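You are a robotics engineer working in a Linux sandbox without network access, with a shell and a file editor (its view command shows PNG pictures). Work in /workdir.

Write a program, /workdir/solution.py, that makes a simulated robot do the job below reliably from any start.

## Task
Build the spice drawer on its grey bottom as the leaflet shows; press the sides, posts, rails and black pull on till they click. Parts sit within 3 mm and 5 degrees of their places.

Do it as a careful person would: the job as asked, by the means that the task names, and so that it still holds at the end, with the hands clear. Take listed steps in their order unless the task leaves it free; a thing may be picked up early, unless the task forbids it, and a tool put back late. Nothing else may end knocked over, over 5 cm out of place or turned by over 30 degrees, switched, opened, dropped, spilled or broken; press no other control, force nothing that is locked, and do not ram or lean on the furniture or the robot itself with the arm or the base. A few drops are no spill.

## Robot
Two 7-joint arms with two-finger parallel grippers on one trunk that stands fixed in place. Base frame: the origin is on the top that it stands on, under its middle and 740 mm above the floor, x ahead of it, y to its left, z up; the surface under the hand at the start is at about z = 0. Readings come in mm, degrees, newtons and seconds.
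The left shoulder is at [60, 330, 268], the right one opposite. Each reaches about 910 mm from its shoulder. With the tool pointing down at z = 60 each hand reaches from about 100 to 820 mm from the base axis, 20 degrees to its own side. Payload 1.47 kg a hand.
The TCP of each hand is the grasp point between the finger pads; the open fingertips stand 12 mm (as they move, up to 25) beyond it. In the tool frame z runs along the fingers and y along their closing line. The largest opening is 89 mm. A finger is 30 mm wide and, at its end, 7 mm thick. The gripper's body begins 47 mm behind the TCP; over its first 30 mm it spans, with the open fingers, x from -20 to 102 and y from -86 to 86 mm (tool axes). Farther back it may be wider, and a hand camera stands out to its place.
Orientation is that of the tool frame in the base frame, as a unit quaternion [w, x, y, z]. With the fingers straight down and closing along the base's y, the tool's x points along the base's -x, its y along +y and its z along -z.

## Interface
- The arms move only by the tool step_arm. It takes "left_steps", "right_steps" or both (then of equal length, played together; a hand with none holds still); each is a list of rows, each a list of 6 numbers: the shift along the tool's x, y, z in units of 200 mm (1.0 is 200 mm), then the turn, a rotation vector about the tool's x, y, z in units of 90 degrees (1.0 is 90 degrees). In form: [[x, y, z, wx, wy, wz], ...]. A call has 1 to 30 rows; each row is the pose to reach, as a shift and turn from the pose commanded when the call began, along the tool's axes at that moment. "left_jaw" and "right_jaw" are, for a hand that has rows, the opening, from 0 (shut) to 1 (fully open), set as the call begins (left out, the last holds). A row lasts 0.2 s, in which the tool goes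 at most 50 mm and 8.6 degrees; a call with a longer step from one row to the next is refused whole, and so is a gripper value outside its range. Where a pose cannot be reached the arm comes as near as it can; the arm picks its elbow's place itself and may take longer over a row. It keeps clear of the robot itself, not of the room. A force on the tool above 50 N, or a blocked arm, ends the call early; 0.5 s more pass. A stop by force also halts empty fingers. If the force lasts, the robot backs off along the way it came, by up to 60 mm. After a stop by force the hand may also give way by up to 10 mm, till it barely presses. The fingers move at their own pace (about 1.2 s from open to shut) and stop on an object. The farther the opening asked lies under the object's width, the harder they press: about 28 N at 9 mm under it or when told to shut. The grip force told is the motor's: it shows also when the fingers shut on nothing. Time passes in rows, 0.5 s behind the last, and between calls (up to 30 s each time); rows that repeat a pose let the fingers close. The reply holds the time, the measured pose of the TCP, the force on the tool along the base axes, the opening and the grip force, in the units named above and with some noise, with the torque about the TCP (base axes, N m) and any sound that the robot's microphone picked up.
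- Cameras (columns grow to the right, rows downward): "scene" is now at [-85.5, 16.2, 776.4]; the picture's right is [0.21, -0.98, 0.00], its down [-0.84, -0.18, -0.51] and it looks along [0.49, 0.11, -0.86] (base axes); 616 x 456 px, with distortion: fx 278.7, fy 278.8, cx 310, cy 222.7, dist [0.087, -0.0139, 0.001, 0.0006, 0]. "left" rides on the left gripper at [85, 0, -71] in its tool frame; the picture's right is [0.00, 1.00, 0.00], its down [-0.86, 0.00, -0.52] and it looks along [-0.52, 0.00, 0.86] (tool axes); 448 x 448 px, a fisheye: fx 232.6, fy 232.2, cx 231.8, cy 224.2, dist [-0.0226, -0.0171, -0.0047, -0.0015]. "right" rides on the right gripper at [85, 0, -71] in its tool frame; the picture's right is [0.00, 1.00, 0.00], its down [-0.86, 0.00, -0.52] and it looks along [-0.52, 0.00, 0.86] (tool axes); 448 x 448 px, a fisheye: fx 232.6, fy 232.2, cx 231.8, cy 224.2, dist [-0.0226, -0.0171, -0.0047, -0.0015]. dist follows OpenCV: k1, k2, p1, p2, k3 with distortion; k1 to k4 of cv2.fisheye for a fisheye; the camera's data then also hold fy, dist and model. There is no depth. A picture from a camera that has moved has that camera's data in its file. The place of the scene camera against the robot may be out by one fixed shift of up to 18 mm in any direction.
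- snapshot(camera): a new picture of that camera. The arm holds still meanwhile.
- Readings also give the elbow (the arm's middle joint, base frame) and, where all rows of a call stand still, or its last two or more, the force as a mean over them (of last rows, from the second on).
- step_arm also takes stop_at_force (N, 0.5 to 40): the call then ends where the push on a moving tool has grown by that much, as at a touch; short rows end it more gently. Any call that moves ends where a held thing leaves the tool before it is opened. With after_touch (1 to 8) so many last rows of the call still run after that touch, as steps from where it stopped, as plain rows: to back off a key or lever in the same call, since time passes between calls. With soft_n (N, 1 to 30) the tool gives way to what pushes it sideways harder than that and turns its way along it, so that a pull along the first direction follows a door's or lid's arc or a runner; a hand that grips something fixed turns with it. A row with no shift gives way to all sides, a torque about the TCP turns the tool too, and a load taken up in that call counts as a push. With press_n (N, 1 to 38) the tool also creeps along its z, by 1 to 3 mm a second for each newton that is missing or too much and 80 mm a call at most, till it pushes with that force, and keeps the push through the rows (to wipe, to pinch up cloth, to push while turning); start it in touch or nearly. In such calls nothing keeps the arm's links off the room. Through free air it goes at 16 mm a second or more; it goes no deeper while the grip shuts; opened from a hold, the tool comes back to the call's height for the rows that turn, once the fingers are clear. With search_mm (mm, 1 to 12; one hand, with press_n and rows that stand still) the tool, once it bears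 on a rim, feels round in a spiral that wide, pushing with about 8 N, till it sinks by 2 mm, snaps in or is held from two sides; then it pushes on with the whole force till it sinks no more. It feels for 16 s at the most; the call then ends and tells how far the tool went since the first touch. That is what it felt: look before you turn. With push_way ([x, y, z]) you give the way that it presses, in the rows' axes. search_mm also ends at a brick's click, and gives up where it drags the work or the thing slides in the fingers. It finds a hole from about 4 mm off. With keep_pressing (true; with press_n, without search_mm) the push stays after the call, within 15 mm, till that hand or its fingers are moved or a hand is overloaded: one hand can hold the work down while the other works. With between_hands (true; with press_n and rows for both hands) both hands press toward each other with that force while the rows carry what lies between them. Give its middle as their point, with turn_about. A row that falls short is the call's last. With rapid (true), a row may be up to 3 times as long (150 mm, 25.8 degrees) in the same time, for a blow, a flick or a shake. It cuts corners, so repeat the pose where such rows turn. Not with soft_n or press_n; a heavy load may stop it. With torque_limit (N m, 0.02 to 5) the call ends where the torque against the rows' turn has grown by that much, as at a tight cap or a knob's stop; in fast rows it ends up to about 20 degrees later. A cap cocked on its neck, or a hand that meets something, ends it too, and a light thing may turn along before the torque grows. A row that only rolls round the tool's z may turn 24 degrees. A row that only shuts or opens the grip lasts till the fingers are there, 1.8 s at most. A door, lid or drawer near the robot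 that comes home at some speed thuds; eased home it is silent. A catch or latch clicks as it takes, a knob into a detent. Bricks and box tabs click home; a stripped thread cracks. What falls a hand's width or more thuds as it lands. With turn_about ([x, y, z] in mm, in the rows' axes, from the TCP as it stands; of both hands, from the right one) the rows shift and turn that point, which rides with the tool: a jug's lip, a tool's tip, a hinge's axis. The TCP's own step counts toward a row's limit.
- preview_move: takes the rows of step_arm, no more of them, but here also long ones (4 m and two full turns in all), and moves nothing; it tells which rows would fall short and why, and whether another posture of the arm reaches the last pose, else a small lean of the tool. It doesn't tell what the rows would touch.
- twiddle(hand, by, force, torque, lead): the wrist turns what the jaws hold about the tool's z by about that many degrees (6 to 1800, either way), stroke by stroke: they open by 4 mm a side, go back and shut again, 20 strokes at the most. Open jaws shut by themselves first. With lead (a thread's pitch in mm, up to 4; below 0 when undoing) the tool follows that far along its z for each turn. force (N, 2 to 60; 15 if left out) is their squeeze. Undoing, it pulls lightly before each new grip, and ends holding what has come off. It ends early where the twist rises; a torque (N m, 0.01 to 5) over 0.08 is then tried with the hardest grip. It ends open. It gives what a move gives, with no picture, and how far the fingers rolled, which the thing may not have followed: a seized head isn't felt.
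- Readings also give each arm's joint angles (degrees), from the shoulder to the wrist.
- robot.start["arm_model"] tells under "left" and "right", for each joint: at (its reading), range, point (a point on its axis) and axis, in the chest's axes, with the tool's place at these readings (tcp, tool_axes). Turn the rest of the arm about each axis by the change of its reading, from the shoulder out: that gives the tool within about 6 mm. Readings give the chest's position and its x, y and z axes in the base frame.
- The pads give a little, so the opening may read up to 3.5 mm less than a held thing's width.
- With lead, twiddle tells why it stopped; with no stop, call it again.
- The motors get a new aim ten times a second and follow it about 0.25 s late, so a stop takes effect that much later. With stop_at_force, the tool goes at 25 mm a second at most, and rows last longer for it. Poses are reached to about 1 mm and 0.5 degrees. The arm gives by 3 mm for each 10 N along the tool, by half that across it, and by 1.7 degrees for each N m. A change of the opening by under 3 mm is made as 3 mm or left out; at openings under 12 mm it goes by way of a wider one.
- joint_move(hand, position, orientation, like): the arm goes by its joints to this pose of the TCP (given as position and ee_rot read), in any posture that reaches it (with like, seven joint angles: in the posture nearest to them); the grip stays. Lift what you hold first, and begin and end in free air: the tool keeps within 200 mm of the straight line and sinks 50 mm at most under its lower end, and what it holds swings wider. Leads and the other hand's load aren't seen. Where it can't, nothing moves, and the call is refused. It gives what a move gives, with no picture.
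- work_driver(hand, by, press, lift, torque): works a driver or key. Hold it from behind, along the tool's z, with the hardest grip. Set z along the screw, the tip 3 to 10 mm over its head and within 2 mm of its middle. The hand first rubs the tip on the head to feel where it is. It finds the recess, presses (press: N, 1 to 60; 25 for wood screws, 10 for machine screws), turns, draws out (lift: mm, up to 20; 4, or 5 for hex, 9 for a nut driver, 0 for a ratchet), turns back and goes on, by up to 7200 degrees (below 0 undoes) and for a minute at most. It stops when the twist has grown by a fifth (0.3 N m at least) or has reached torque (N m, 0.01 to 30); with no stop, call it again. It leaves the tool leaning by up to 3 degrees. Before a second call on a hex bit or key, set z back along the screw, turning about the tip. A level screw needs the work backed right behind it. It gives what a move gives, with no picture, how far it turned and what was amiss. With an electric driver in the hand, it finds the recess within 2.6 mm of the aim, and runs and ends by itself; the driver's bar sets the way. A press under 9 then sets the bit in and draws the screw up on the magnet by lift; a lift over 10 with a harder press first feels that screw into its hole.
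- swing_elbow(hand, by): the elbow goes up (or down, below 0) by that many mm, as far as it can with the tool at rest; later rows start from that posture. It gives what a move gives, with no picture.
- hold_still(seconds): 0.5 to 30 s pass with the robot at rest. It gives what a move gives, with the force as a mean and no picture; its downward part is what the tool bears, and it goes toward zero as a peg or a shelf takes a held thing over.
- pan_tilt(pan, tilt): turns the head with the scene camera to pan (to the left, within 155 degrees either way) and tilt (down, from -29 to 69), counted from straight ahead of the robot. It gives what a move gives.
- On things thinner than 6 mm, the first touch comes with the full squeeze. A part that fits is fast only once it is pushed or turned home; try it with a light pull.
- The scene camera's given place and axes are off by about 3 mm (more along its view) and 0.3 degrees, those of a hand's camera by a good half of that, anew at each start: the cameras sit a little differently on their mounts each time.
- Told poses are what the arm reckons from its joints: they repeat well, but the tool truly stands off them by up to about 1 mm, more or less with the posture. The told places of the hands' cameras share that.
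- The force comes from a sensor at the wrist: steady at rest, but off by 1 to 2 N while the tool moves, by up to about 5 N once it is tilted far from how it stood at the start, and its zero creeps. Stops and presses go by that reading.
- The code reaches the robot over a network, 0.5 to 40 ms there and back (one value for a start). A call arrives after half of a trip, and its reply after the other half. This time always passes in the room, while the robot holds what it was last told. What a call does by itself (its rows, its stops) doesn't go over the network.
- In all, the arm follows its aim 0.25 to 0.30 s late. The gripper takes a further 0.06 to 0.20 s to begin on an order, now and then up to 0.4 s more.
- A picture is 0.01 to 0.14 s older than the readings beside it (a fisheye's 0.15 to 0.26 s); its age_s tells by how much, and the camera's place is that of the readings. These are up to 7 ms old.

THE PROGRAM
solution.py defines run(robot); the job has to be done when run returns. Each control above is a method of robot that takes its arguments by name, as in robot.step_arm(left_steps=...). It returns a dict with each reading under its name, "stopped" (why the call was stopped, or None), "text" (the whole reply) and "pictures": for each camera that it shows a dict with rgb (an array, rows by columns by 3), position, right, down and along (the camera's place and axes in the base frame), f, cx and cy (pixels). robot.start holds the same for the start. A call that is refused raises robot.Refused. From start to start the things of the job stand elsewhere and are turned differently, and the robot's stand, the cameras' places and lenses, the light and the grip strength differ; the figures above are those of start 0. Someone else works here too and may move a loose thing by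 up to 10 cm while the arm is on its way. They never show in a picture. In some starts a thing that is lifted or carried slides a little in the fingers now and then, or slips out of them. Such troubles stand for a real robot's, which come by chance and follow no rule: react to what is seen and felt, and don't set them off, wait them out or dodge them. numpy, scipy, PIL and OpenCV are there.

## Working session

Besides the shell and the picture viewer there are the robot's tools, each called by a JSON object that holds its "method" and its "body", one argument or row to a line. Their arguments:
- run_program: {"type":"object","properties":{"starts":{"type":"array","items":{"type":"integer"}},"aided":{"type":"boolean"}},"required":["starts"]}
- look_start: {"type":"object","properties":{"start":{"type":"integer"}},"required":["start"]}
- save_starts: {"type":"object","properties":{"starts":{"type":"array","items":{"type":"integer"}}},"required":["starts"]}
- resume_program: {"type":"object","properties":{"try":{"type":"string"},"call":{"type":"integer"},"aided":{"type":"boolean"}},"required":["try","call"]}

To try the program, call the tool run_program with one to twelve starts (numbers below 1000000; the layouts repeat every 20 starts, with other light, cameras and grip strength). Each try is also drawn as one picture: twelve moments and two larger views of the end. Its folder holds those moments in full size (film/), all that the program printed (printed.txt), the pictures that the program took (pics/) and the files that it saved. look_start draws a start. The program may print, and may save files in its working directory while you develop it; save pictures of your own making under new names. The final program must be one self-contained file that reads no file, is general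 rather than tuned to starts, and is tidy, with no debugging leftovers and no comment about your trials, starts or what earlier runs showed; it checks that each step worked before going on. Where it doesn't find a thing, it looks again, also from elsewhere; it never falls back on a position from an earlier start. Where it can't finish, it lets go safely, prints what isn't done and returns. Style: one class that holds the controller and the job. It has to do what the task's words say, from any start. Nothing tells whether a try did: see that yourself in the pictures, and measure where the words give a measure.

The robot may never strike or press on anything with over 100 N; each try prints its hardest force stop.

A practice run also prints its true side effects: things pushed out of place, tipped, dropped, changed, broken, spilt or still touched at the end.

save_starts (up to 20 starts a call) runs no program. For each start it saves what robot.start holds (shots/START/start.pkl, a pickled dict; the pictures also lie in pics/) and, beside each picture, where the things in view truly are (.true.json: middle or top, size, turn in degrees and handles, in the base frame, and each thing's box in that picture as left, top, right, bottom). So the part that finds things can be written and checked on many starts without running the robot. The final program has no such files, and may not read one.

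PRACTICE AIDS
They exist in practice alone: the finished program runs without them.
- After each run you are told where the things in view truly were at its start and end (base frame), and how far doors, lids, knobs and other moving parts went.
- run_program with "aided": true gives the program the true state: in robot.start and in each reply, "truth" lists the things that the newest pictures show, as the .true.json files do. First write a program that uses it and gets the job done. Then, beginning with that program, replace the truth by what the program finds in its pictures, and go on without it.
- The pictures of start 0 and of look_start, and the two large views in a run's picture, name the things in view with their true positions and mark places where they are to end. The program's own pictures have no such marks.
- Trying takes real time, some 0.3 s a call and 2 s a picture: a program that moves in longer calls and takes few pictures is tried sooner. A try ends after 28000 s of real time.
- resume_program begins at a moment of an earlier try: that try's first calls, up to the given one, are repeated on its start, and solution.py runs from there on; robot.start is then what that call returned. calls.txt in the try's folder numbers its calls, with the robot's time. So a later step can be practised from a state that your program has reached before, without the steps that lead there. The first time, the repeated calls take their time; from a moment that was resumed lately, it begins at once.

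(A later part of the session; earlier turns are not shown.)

View /workdir/v/a.png

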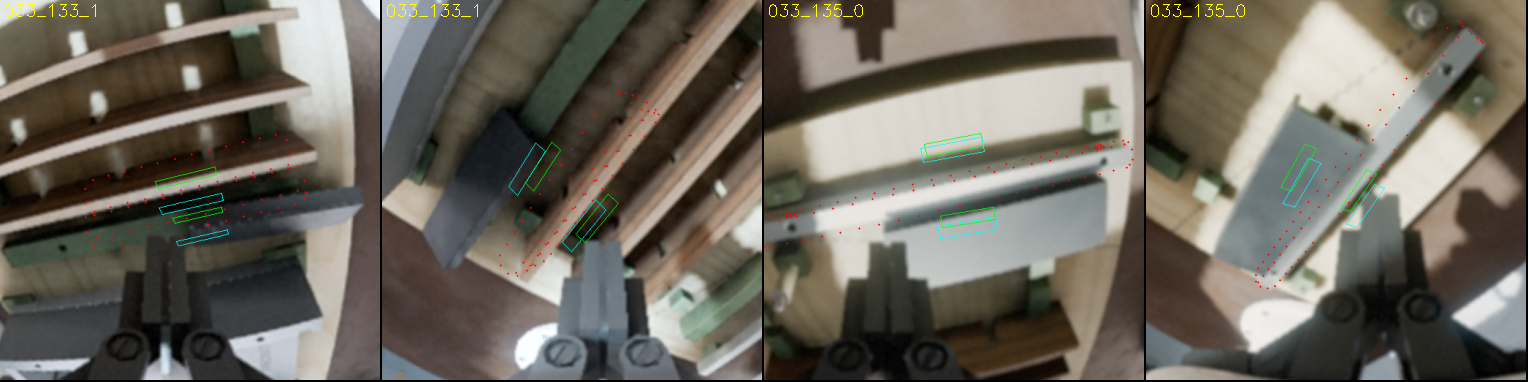

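```bash
cd /workdir; ls; ls dev; wc -l dev/sol.py
```

```text
data
dev
pics
runs
shots
solution.py
start0
v
aided.py
aided2.py
aided3.py
ba.py
base.py
bench.py
c1.py
c2.py
cal0.npy
calls.py
cam.py
cases.py
data.py
drops.py
dump.py
e1.py
e2.py
e3.py
e4.py
e5.py
e6.py
ex.sh
g1.py
k1.py
kin.py
lg.sh
log.sh
mock.py
ov.sh
pics.py
pr.py
r2.py
r3.py
rec.py
rect.py
replay.py
rl.sh
s1.py
s2.py
s3.py
scene.py
search.py
show.py
sol.py
sol_v1.py
sol_v2.py
sol_v3.py
sol_v4.py
sol_v5.py
sol_v6.py
state.pkl
state.py
sv.py
t1.py
t2.py
t3.py
t4.py
t5.py
t6.py
t7.py
t8.py
views.py
vis.py
x1.py
x2.py
x3.py
x4.py
x5.py
x6.py
1232 dev/sol.py
```

```bash
cd /workdir; sed -n 1,420p dev/sol.py
```

```text
"""Builds the spice drawer from its kit, in the leaflet's order.

Parts are found by fitting their outlines to the hand cameras' pictures, and go in by feel.
Lengths are in mm, angles in degrees, forces in N. A part's frame sits in the middle of its top
face with x along it; the drawer's frame is that of its bottom, x to the back and y to the left.
"""
import itertools
import math
import re
from collections import namedtuple
from types import SimpleNamespace as Record

import cv2
import numpy as np
from numpy.linalg import inv, norm
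from scipy.optimize import least_squares
from scipy.spatial.transform import Rotation


def pose(x=0.0, y=0.0, z=0.0, roll=0.0, pitch=0.0, yaw=0.0):
    T = np.eye(4)
    T[:3, :3] = Rotation.from_euler('xyz', [roll, pitch, yaw], degrees=True).as_matrix()
    T[:3, 3] = x, y, z
    return T


def figures(T):
    """The six numbers that pose() takes."""
    return np.r_[T[:3, 3], Rotation.from_matrix(T[:3, :3]).as_euler('xyz', degrees=True)]


def poses(shifts, spins):
    """A stack of poses, from rows of x, y, z and of roll, pitch, yaw."""
    T = np.tile(np.eye(4), (len(spins), 1, 1))
    T[:, :3, :3], T[:, :3, 3] = Rotation.from_euler('xyz', spins, degrees=True).as_matrix(), shifts
    return T


def moved(T, points):
    return points @ np.swapaxes(T[..., :3, :3], -1, -2) + (T[:, None, :3, 3] if T.ndim == 3 else T[:3, 3])


def raised(T, by):
    return pose(z=by) @ T


def at_height(T, z):
    return raised(T, z - T[2, 3])


def turned(T, yaw):
    """T turned about the vertical through its own origin."""
    return pose(*T[:3, 3], yaw=yaw) @ pose(*-T[:3, 3]) @ T


def levelled(T):
    return pose(*figures(T) * [1, 1, 1, 0, 0, 1])


def line(A, B, step=49.0, turn=8.5):
    """Poses from A to B, at most step and turn apart."""
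    spin = Rotation.from_matrix(A[:3, :3].T @ B[:3, :3]).as_rotvec()
    count = max(1, math.ceil(max(norm(B[:3, 3] - A[:3, 3]) / step, np.degrees(norm(spin)) / turn)))
    path = []
    for share in np.arange(1, count + 1) / count:
        T = A + (B - A) * share
        T[:3, :3] = A[:3, :3] @ Rotation.from_rotvec(spin * share).as_matrix()
        path.append(T)
    return path


def stroke(a, b):
    """An edge, cut into short strokes of seven points each."""
    a, b = np.array(a, float), np.array(b, float)
    length = norm(b - a)
    trim = (b - a) * min(1 / length, 0.25)
    return np.linspace(a + trim, b - trim, 7 * math.ceil(length / 10)).reshape(-1, 7, 3)


def uprights(spans, ys, z0, z1):
    return [stroke((x, y, z0), (x, y, z1)) for span in spans for x in span for y in ys]


def board(x0, x1, y0, y1, z=0.0, grooves=(), depth=0.0):
    """The edges of a board's top face, with grooves (from, to) in its y0 face."""
    cuts = [c for a, b in grooves for c in ((a, y0, z), (a, y0 + depth, z), (b, y0 + depth, z), (b, y0, z))]
    corners = [(x0, y0, z)] + cuts + [(x1, y0, z), (x1, y1, z), (x0, y1, z)]
    return [stroke(a, b) for a, b in zip(corners, corners[1:] + corners[:1])]


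def block(x0, x1, y0, y1, z0, z1):
    return board(x0, x1, y0, y1, z0) + board(x0, x1, y0, y1, z1) + uprights([(x0, x1)], (y0, y1), z0, z1)


def ring(x, y, z, radius):
    angle = np.linspace(0, 2 * np.pi, 56, endpoint=False).reshape(8, 7)
    return [np.stack([x + radius * np.cos(angle), y + radius * np.sin(angle), z + 0 * angle], -1)]


def shape(top, *boxes, marks=(), rods=(), bulk=None, mirror=1):
    """What a part looks like. Its boxes (x0, x1, y0, y1, z0, z1) hide what lies behind them.

    Upright, it is found by the edges of its top. Lying anyhow, it is found by the edges of its bulk, by the marks
    that tell its faces apart and by the flanks of its rods (x, z0, z1, radius, weight); a rod of negative weight
    is one that must not be there. Its core is the middle of its bulk, with x along it.
    """
    flip = np.array([1, mirror, 1])
    bulk = np.reshape(bulk or boxes[0], (3, 2))
    slim = np.ptp(bulk, axis=1).argmax() == 2
    lines = [(edge, 0, 1) for edge in ([] if slim else block(*bulk.ravel()))] + [(edge, 0, 2) for edge in marks]
    lines += [(stroke((x, 0, z0), (x, 0, z1)), side * radius, weight) for x, z0, z1, radius, weight in rods for side in (1, -1)]
    strokes, radii, weights = map(np.array, zip(*[(one * flip, radius, weight) for edge, radius, weight in lines for one in edge]))
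    ways, core = strokes[:, -1] - strokes[:, 0], pose(*bulk.mean(1), pitch=90 * slim)
    return Record(strokes=np.concatenate(top) * flip, boxes=np.sort(np.reshape(boxes, (-1, 3, 2)) * flip[:, None]),
                  points=strokes[:, 3], ways=ways / norm(ways, axis=1, keepdims=True), radii=radii, weights=weights,
                  core=core, half=np.abs(np.ptp(bulk, axis=1) / 2 @ core[:3, :3]))


SLOTS = [(x - 3.3, x + 3.3) for x in (-58.5, 0, 58.5)]
NOTCHES = [(x - 3.4, x + 3.4) for x in (-56, 0, 56)]
GROOVES = [(-121.2, -112.8), (111.7, 124.3)]
POST_HOLES = ring(-85, 0, 0, 2.6) + ring(85, 0, 0, 2.6)
INNER_BOARD = (-120.5, 120.5, -26.7, -19.1, -95, -39)

BOTTOM = shape(board(-130, 130, -131, 131) + [r for x in (-90, 60) for y in (-124, 124) for r in ring(x, y, 0, 3.2)],
               (-130, 130, -131, 131, -16, 0))
LEFT_SIDE, RIGHT_SIDE = (
    shape(board(-130, 130, -7, 7, 0, GROOVES, 4) + POST_HOLES, (-130, 130, -7, 7, -56, 0), mirror=mirror,
          marks=POST_HOLES + uprights(GROOVES, [-7], -56, 0), rods=[(x, -57, -65, 2.7, 4) for x in (-90, 60)])
    for mirror in (1, -1))
BACK = shape(board(-120.5, 120.5, -6, 6, 0, SLOTS, 3) + uprights(SLOTS, [-6], 0, -40), (-120.5, 120.5, -6, 6, -56, 0),
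             marks=uprights(SLOTS, [-6], -56, 0))
FRONT = shape(board(-145, -60.5, -9, 9) + board(60.5, 145, -9, 9) + [stroke((-60, y, -2.5), (60, y, -2.5)) for y in (-9, 9)]
              + board(*INNER_BOARD[:4], -39, SLOTS, 3) + uprights(SLOTS, [-26.7], -39, -79),
              (-145, 145, -9, 9, -103, -2.5), (-145, -60.5, -9, 9, -3, 0), (60.5, 145, -9, 9, -3, 0), INNER_BOARD,
              marks=block(*INNER_BOARD) + uprights(SLOTS, [-26.7], -95, -39), bulk=(-145, 145, -9, 9, -103, 0))
OAK = shape([edge for a, b in np.reshape([-115, *np.ravel(NOTCHES), 115], (4, 2)) for edge in board(a, b, -3, 3)],
            (-115, 115, -3, 3, -45, 0), marks=uprights(NOTCHES, (-3, 3), -22.5, 0))
WALNUT = shape(board(-116.5, 116.5, -3, 3), (-116.5, 116.5, -3, 3, -45, 0), marks=uprights(SLOTS, (-3, 3), -45, -22.5))
POST = shape(ring(0, 0, 0, 2.25) + ring(0, 0, -7, 5) + uprights([[0]], (-5, 5), -8, -32), (-3.5, 3.5, -3.5, 3.5, -32, -7),
             rods=[(0, z, z - 6, 4.4, 1 if -40 < z < 0 else -2) for z in (14, 8, -8, -14, -20, -26, -42, -48)]
             + [(0, z, z - 7, 2.2, 1) for z in (0, -33)], bulk=(-5, 5, -5, 5, -40, 0))
RAIL = shape(board(-105, 105, -6, 6), (-105, 105, -6, 6, -13, 0), marks=ring(-85, 0, -13, 2.6) + ring(85, 0, -13, 2.6))
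PULL = shape(board(-60, 60, -19, 19), (-60, 60, -19, 19, -14.5, 0),
             marks=[stroke((-60, y, -14.5), (60, y, -14.5)) for y in (-4.7, -2.2)])

# The table, the kit's board with its racks, and the leaflet's stand, in the drawer's frame.
KIT = np.reshape([(-999, 999, -999, 999, -99, -31), (-183, 147, -479, 479, -31, -16), (-130, 130, -131, 131, -16, 0)]
                 + [(x - 19, x + 19, y - 19, y + 19, -16, -10) for x in (-122, 122) for y in (-122, 122)]
                 + [(-131, 96, y - 10, y + 10, -16, -4) for y in (-190, 190)] + [(-141, -38, -405, -388, -16, -4)]
                 + [(x - 8, x + 8, y0, y1, -16, -4) for x in (-112, 76) for y0, y1 in ((213, 327), (-372, -213), (404, 457))]
                 + [(x - 8.5, x + 8.5, y - 8.5, y + 8.5, -16, -4) for x, y in ((32, -405), (87, -405), (72, 365), (117, 365))]
                 + [(x - 9, x + 9, y - 6, y + 6, -16, -4) for x in (-153, 17) for y in (363, -452)], (-1, 3, 2))
LEAFLET = np.array([[(157, 450), (-320, 320), (-31, 10)]])
SPARE_HOLE = pose(42, -190, 28)

# Points on the outside of a finger, from the middle of its pad's end, and of the gripper's body and camera.
FINGER = np.array([(x, y, z) for x in range(-15, 16, 5)
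                   for y, z in [(0, 0), (3.5, 0), (7, 0), (10, -6), (12.5, -12)] + list(np.linspace((12.5, -42), (48, -62), 8))])
BODY = np.array([(x, y, -47) for x in range(-24, 103, 6) for y in (-42, -21, 0, 21, 42)])

BOTTOM_TOP = 31.0
DOWN = pose(roll=180)
SIGN = {'left': 1, 'right': -1}
OTHER = {'left': 'right', 'right': 'left'}
SHOULDER = {hand: np.array([60, 330 * sign]) for hand, sign in SIGN.items()}
FULL_OPENING = 89.0
FINGERTIPS = 24.5
PAD_MIDDLE = 12.0
WRIST = 247.0
TRAVEL_HEIGHT = 185.0
STATION_POSTURE = [17, -10, 0, 149, 103, 79, 40]
USUAL_MISS = np.array([0.6, 0.6, 0.6, 0.3, 0.3, 0.3])
ENDS = np.array([-1, 1])
ZIGZAG = [(0, y) for y in (0.8, 1.6, 0.4, -0.6, -1.4, -2.2, -1, 0, 1, 2, 2.8, 1.6, 0.4, -0.8, -2, -3, -1.5, 0, 1.5)]
LENGTHWISE = [(x, 0) for x in (0.6, -0.6, 1.2, -1.2, 0.3, -0.3, 1.8, -1.8, 0.9, -0.9, 2.4, -2.4)]
RINGS = [(0, 0)] + [(r * math.cos(a), r * math.sin(a)) for r, n in ((1.4, 6), (2.7, 10)) for a in np.arange(n) * 2 * np.pi / n]

SLANTS = np.array([(0, 0), (-0.2, 0), (0.2, 0), (-0.1, -0.08), (0.1, 0.08)])

Gate = namedtuple('Gate', 'height edge half rubs short', defaults=[0, 0, RINGS, 0])


def leaflet():
    """The parts in the order in which they go in.

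    rack and seat are a part's places in the kit and in the drawer, both in the drawer's frame; grasp is
    the TCP's x and z on it; guides are the parts that it goes into; clicks are the x at which it is pressed on.
    At a gate it has to find its way into something: it is then height over its seat, and its leading edge,
    at z = edge, reaches half to either side. rubs are the offsets at which the way in is felt for, and short
    is how far one end can keep off its wall.
    """
    parts = []

    def add(name, form, hand, rack, seat, width, grasp, gates, guides, clicks=()):
        parts.append(Record(name=name, shape=form, hand=hand, rack=pose(*rack), seat=seat, width=width, grasp=grasp,
                            gates=gates, guides=guides, clicks=clicks, home=None, place=None, done=False))

    add('left side', LEFT_SIDE, 'left', (-18, 190, 52), pose(0, 124, 56), 14, (0, 0), [Gate(9.5)], ('bottom',), [0, 130, -45, 45])
    add('right side', RIGHT_SIDE, 'right', (-18, -190, 52), pose(0, -124, 56), 14, (0, 0), [Gate(9.5)], ('bottom',), [0, 130, -45, 45])
    add('back', BACK, 'right', (-18, -352, 40), pose(118, 0, 56, yaw=-90), 12, (0, -10), [Gate(56, -56, 120, ZIGZAG, 1.1)], ('side',))
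    add('front', FRONT, 'left', (-18, 438, 91), pose(-139.9, 0, 95, yaw=90), 18, (0, -10), [Gate(56, -95, 120, ZIGZAG, 1.1)], ('side',))
    for n in range(3):
        add(f'oak divider {n + 1}', OAK, 'left', (-18, 232 + 40 * n, 29), pose(-0.4, 58.5 * (n - 1), 45),
            6, (0, -8), [Gate(56, -45, 114, ZIGZAG, 0.9)], ('back', 'front'))
    for n in range(3):
        add(f'walnut divider {n + 1}', WALNUT, 'right', (-18, -232 - 40 * n, 29), pose(55.6 - 56 * n, 0, 45, yaw=-90),
            6, (29, -8), [Gate(56, -45, 116, [(0, 0)] * 5, 3), Gate(45, -45, 58.5, LENGTHWISE), Gate(22.5, -22.5, 58.5, ZIGZAG)], ('oak', 'side'))
    for n, (hand, x, y) in enumerate((('right', 32, -405), ('right', 87, -405), ('left', 72, 365), ('left', 117, 365))):
        add(f'post {n + 1}', POST, hand, (x, y, 28), pose(170 * (n % 2) - 85, 124 * SIGN[hand], 88),
            10, (0, 0), [Gate(8)], (f'{hand} side',), [0])
    for hand, y in (('left', 363), ('right', -452)):
        add(f'{hand} rail', RAIL, hand, (-68, y, 9), pose(0, 124 * SIGN[hand], 94),
            12, (0, 4), [Gate(7)], (f'{hand} side',), [0])
    add('pull', PULL, 'right', (-88, -403, 8.3), pose(-146.9, 0, 95, yaw=-90), 38, (0, 4),
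        [Gate(14.5, rubs=RINGS[:1] + LENGTHWISE[:4] + RINGS[1:])], ('front',), [0])
    return parts


def project(view, points, eye=None):
    eye = view.eye if eye is None else eye
    q = (points - eye[:3, 3]) @ eye[:3, :3]
    radius = np.hypot(q[..., 0], q[..., 1]) + 1e-9
    angle = np.arctan2(radius, q[..., 2])
    bent = angle * np.polyval(view.lens, np.minimum(angle, 1.2) ** 2)
    return q[..., :2] * (bent / radius)[..., None] * view.focal + view.centre


def cast(starts, ways, solids, margin=0.0):
    """How far along its way each ray first meets one of the solids (pose, boxes), these shrunk by the margin."""
    reach = np.inf
    for T, boxes in solids:
        start, way = (np.moveaxis(np.float32(v), -1, 0).copy() for v in (moved(inv(T), starts), ways @ T[:3, :3] + 1e-9))
        for box in np.float32(boxes + (margin, -margin)):
            a, b = (np.array([(box[k, end] - start[k]) / way[k] for k in range(3)]) for end in (0, 1))
            enter, leave = np.minimum(a, b).max(0), np.maximum(a, b).min(0)
            reach = np.where((enter < leave) & (leave > 0), np.minimum(reach, enter), reach)
    return reach


def in_sight(view, points, solids):
    """Which points lie in the picture with neither the gripper nor one of the solids before them."""
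    uv = project(view, points)
    size = view.image.shape[0]
    free = (norm(uv - view.centre, axis=-1) < 0.482 * size) & (uv[..., 1] < 0.78 * size) & (uv[..., 0] < size - 5)
    return free & (cast(points, view.eye[:3, 3] - points, solids + [view.fingers], 0.9) >= 1)


def colours(view, uv):
    flat = uv.reshape(-1, uv.shape[-2], 2).astype(np.float32)
    return cv2.remap(view.image, flat, None, cv2.INTER_CUBIC).reshape(*uv.shape[:-1], 3)


def sureness(slope, colour):
    """How surely a change of colour per pixel is an edge, from 0 to 1."""
    return slope ** 2 / (slope ** 2 + (2.5 + 0.025 * colour.mean(-1)) ** 2)


def edges_near(view, strokes, reach):
    """For each stroke: its pixel and normal, and the offsets and weights of the edges along that normal."""
    uv = project(view, strokes)
    along = np.gradient(uv, axis=1)
    normal = along[..., ::-1] * [1, -1] / (norm(along, axis=-1, keepdims=True) + 1e-9)
    steps = np.arange(-2 * reach - 2, 2 * reach + 3) / 2
    profile = colours(view, uv[:, :, None] + normal[:, :, None] * steps[:, None]).mean(1)
    slope = norm(profile[:, 2:] - profile[:, :-2], axis=-1)
    a, b, c = slope[:, :-2], slope[:, 1:-1], slope[:, 2:]
    peak = (b > a) & (b >= c)
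    offset = steps[2:-2] + np.where(peak, (c - a) / (4 * (2 * b - a - c) + 1e-9), 0)
    return uv[:, 3], normal[:, 3], offset, peak * sureness(b, profile[:, 2:-2])


def fit(view, strokes, T, span, slack, solids):
    """The pose near T that lays the strokes on the picture's edges, and the share of them that are there.

    For each of the six figures of a pose, span is how far to search and slack how far it is apt to be off.
    """
    slack = np.array(slack) + 1e-9
    strokes = strokes[in_sight(view, moved(T, strokes[:, ::3]), solids).all(1)]
    if len(strokes) < 5:
        return Record(pose=T, score=0.0)

    def rates(q, normal):
        uv = [project(view, moved(T @ pose(*q + d), strokes[:, 3])) for d in np.eye(7, 6) / 10]
        return 10 * ((uv[:6] - uv[6]) * normal).sum(-1).T

    q = np.zeros(6)
    if any(span):
        J = rates(q, edges_near(view, moved(T, strokes), 1)[1])
        reach = int(min(45, np.abs(J * span).sum(1).max() + 3))
        offset, weight = edges_near(view, moved(T, strokes), reach)[2:]
        bins = np.arange(-2 * reach, 2 * reach + 1) / 2
        counts = np.minimum(np.ceil(np.percentile(np.abs(J), 97, axis=0) * span), 18).astype(int)
        grid = np.array(list(itertools.product(*[np.linspace(-s, s, 2 * n + 1) if n else [0] for s, n in zip(span, counts)])))
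        total = -0.5 * ((grid / slack) ** 2).sum(1)
        for j, o, w in zip(J, offset, weight):
            total += np.interp(grid @ j, bins, (w * np.exp(-(bins[:, None] - o) ** 2 / 1.6)).max(1), 0, 0)
        q = grid[total.argmax()]
    for width in (1.2, 0.8, 0.6, 0.5):
        uv, normal, offset, weight = edges_near(view, moved(T @ pose(*q), strokes), 3)
        best = np.arange(len(uv)), (weight * np.exp(-offset ** 2 / 3)).argmax(1)
        offset, weight = offset[best], weight[best]
        J, step = rates(q, normal) * slack, np.zeros(6)
        for _ in range(4):
            trust = weight / (1 + ((offset - J @ step) / width) ** 2) ** 2 / 0.5 ** 2
            step = np.linalg.solve((J.T * trust) @ J + np.eye(6), (J.T * trust) @ offset - q / slack)
        q = q + step * slack
    hits = weight * np.exp(-(offset - J @ step) ** 2 / 1.5)
    return Record(pose=T @ pose(*q), score=hits.mean(), hits=hits, strokes=strokes, trust=trust, normal=normal,
                  seen=uv + normal * offset[:, None])


def sweep(view, form, T, reach, yaws, cell):
    """Level poses within reach of T at which the picture shows something like the form's top, best first."""
    strokes = form.strokes[np.abs(form.strokes[..., 2]).max(1) < 3]
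    inner = int(reach / cell)
    outer = inner + int(norm(strokes, axis=-1).max() / cell) + 2
    x, y = np.mgrid[-outer:outer + 1, -outer:outer + 1] * cell
    plane = np.stack([x, y, 0 * x], -1) + T[:3, 3]
    flat = cv2.GaussianBlur(colours(view, project(view, plane)), (0, 0), 0.8)
    free = in_sight(view, plane, [])
    dx, dy = np.gradient(flat, axis=(0, 1))
    maps = [free * sureness(0.6 * norm(dx * math.sin(a) - dy * math.cos(a), axis=-1), flat) for a in np.arange(12) * np.pi / 12]
    found = []
    for yaw in yaws:
        turn = turned(T, yaw)[:3, :3]
        total = 0
        for points in strokes @ turn.T:
            way = points[-1] - points[0]
            i, j = np.rint(points[3, :2] / cell).astype(int) + outer - inner
            total = total + maps[round(math.atan2(way[1], way[0]) * 12 / np.pi) % 12][i:i + 2 * inner + 1, j:j + 2 * inner + 1]
        for i, j in np.argwhere((total == cv2.dilate(total, np.ones((5, 5)))) & (total > 0.8 * total.max())):
            found.append((total[i, j], pose((i - inner) * cell, (j - inner) * cell) @ turned(T, yaw)))
    return [T for _, T in sorted(found, key=lambda item: -item[0])[:8]]


class Relief:
    """The heights of the known things on the table, in cells of 2 mm."""

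    def __init__(self, solids):
        x, y = np.mgrid[0:700:2, -700:900:2]
        heights = np.float32(200 - cast(np.stack([x, y, 0 * x + 200], -1), np.array([0, 0, -1]), solids))
        self.maps = {grown: (cv2.dilate if grown > 0 else cv2.erode)(heights, np.ones((abs(grown) + 1,) * 2))
                     for grown in (-2, 0, 2, 4, 40)}

    def clearance(self, points, grown):
        """How high the lowest of the points is over the things, with these grown sideways by so much."""
        i, j = np.rint(points[..., 0] / 2).astype(int), np.rint(points[..., 1] / 2 + 350).astype(int)
        return (points[..., 2] - self.maps[grown][i.clip(0, 349), j.clip(0, 799)]).min(-1)


def mark_edges(view, solids, blind=()):
    """Gives the view the depth of the known solids and, in twelve directions, the edges that they do not explain."""
    eye, size = view.eye[:3, 3], len(view.image)
    flat = (np.mgrid[:size, :size].T - view.centre) / view.focal
    bent, angles = norm(flat, axis=-1) + 1e-9, np.linspace(0, 1.3, 99)
    angle = np.interp(bent, angles * np.polyval(view.lens, angles ** 2), angles)
    rays = np.dstack([flat * (np.sin(angle) / bent)[..., None], np.cos(angle)]) @ view.eye[:3, :3].T
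    depth = np.float32(np.minimum(cast(eye, rays, solids), 999))
    free = in_sight(view, eye + 200 * rays, []) & (cast(eye, rays, blind) > depth)
    view.known = cv2.dilate(np.float32(np.abs(cv2.Laplacian(depth, -1)) > 0.002 * depth), np.ones((2, 2)))
    dx, dy = (cv2.Sobel(view.image, -1, a, 1 - a) for a in (1, 0))
    thin = (cv2.Canny(np.int16(dx), np.int16(dy), 14, 14, L2gradient=True) > 0) & free & (view.known == 0)
    weight = thin * sureness(np.hypot(norm(dx, axis=-1), norm(dy, axis=-1)) / 8, view.image)
    turn = np.arctan2(2 * (dx * dy).sum(-1), (dx * dx - dy * dy).sum(-1))
    view.edges = [np.float16(weight * np.exp(-5 * (1 + np.cos(turn - k * np.pi / 6)))) for k in range(12)]
    view.depth = depth * free


def lookalikes(form, T):
    """The poses in which the part's bulk fills the same room as at T."""
    flips = [pose(roll=roll, yaw=yaw) for roll in range(0, 360, 90 if form is RAIL else 180) for yaw in (0, 180)]
    return np.array([T @ form.core @ flip @ inv(form.core) for flip in flips])


class Search:
    """Finds a part that lies anyhow in several views, by trying poses and shaking the best of them."""

    CHANCE = 0.3

    def __init__(self, form, views, rng, relief=None):
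        self.form, self.views, self.rng, self.relief = form, views, rng, relief
        corners = np.meshgrid(np.linspace(-1, 1, 1 + int(form.half[0] / 6) * 2), [-0.8, 0.8], [-0.9, 0.9])
        self.hull = moved(form.core, np.stack(corners, -1).reshape(-1, 3) * form.half)
        self.maps = []

    def blur(self, width):
        def soft(image):
            return cv2.GaussianBlur(np.float32(image), (0, 0), width)

        self.maps = [np.float16(np.minimum([2.5 * width * soft(edges) for edges in view.edges], 1) - self.CHANCE * (1 - soft(view.known)))
                     for view in self.views]

    def evidence(self, T, every=1):
        """For each pose: how many more of the part's edge points show than would by chance, and how many are in sight."""
        form = self.form
        points, ways, radii, weights = (a[::every] for a in (form.points, form.ways, form.radii, form.weights))
        axis, way = moved(T, points), ways @ np.swapaxes(T[:, :3, :3], 1, 2)
        total = count = 0
        for view, edges in zip(self.views, self.maps):
            eye = view.eye[:3, 3]
            aside = np.cross(way, axis - eye)
            P = axis + aside * (radii / norm(aside, axis=-1))[..., None]
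            uv = project(view, P)
            along = project(view, P + way) - uv
            u, v = np.moveaxis(np.rint(uv).astype(int).clip(0, len(view.depth) - 1), -1, 0)
            hits = edges[np.rint(np.arctan2(along[..., 1], along[..., 0]) * 12 / np.pi).astype(int) % 12, v, u]
            seen = norm(P - eye, axis=-1) < view.depth[v, u] + 4
            if form is not POST:
                seen &= cast(points, (eye - axis) @ T[:, :3, :3], [(np.eye(4), form.boxes)], 0.5) > 1
            total = total + (seen * np.where(weights > 0, hits, np.maximum(hits, 0))) @ weights
            count = count + seen @ np.maximum(weights, 0)
        return total * every, count * every

    def merit(self, T, width):
        """The evidence, less for poses that float over the relief or sink into it."""
        every = min(int(width * 1.4), len(self.form.points) // 24) | 1
        score = np.concatenate([self.evidence(some, every)[0] for some in np.array_split(T, 1 + len(T) // 2000)])
        if self.relief:
            hull = moved(T, self.hull)
```

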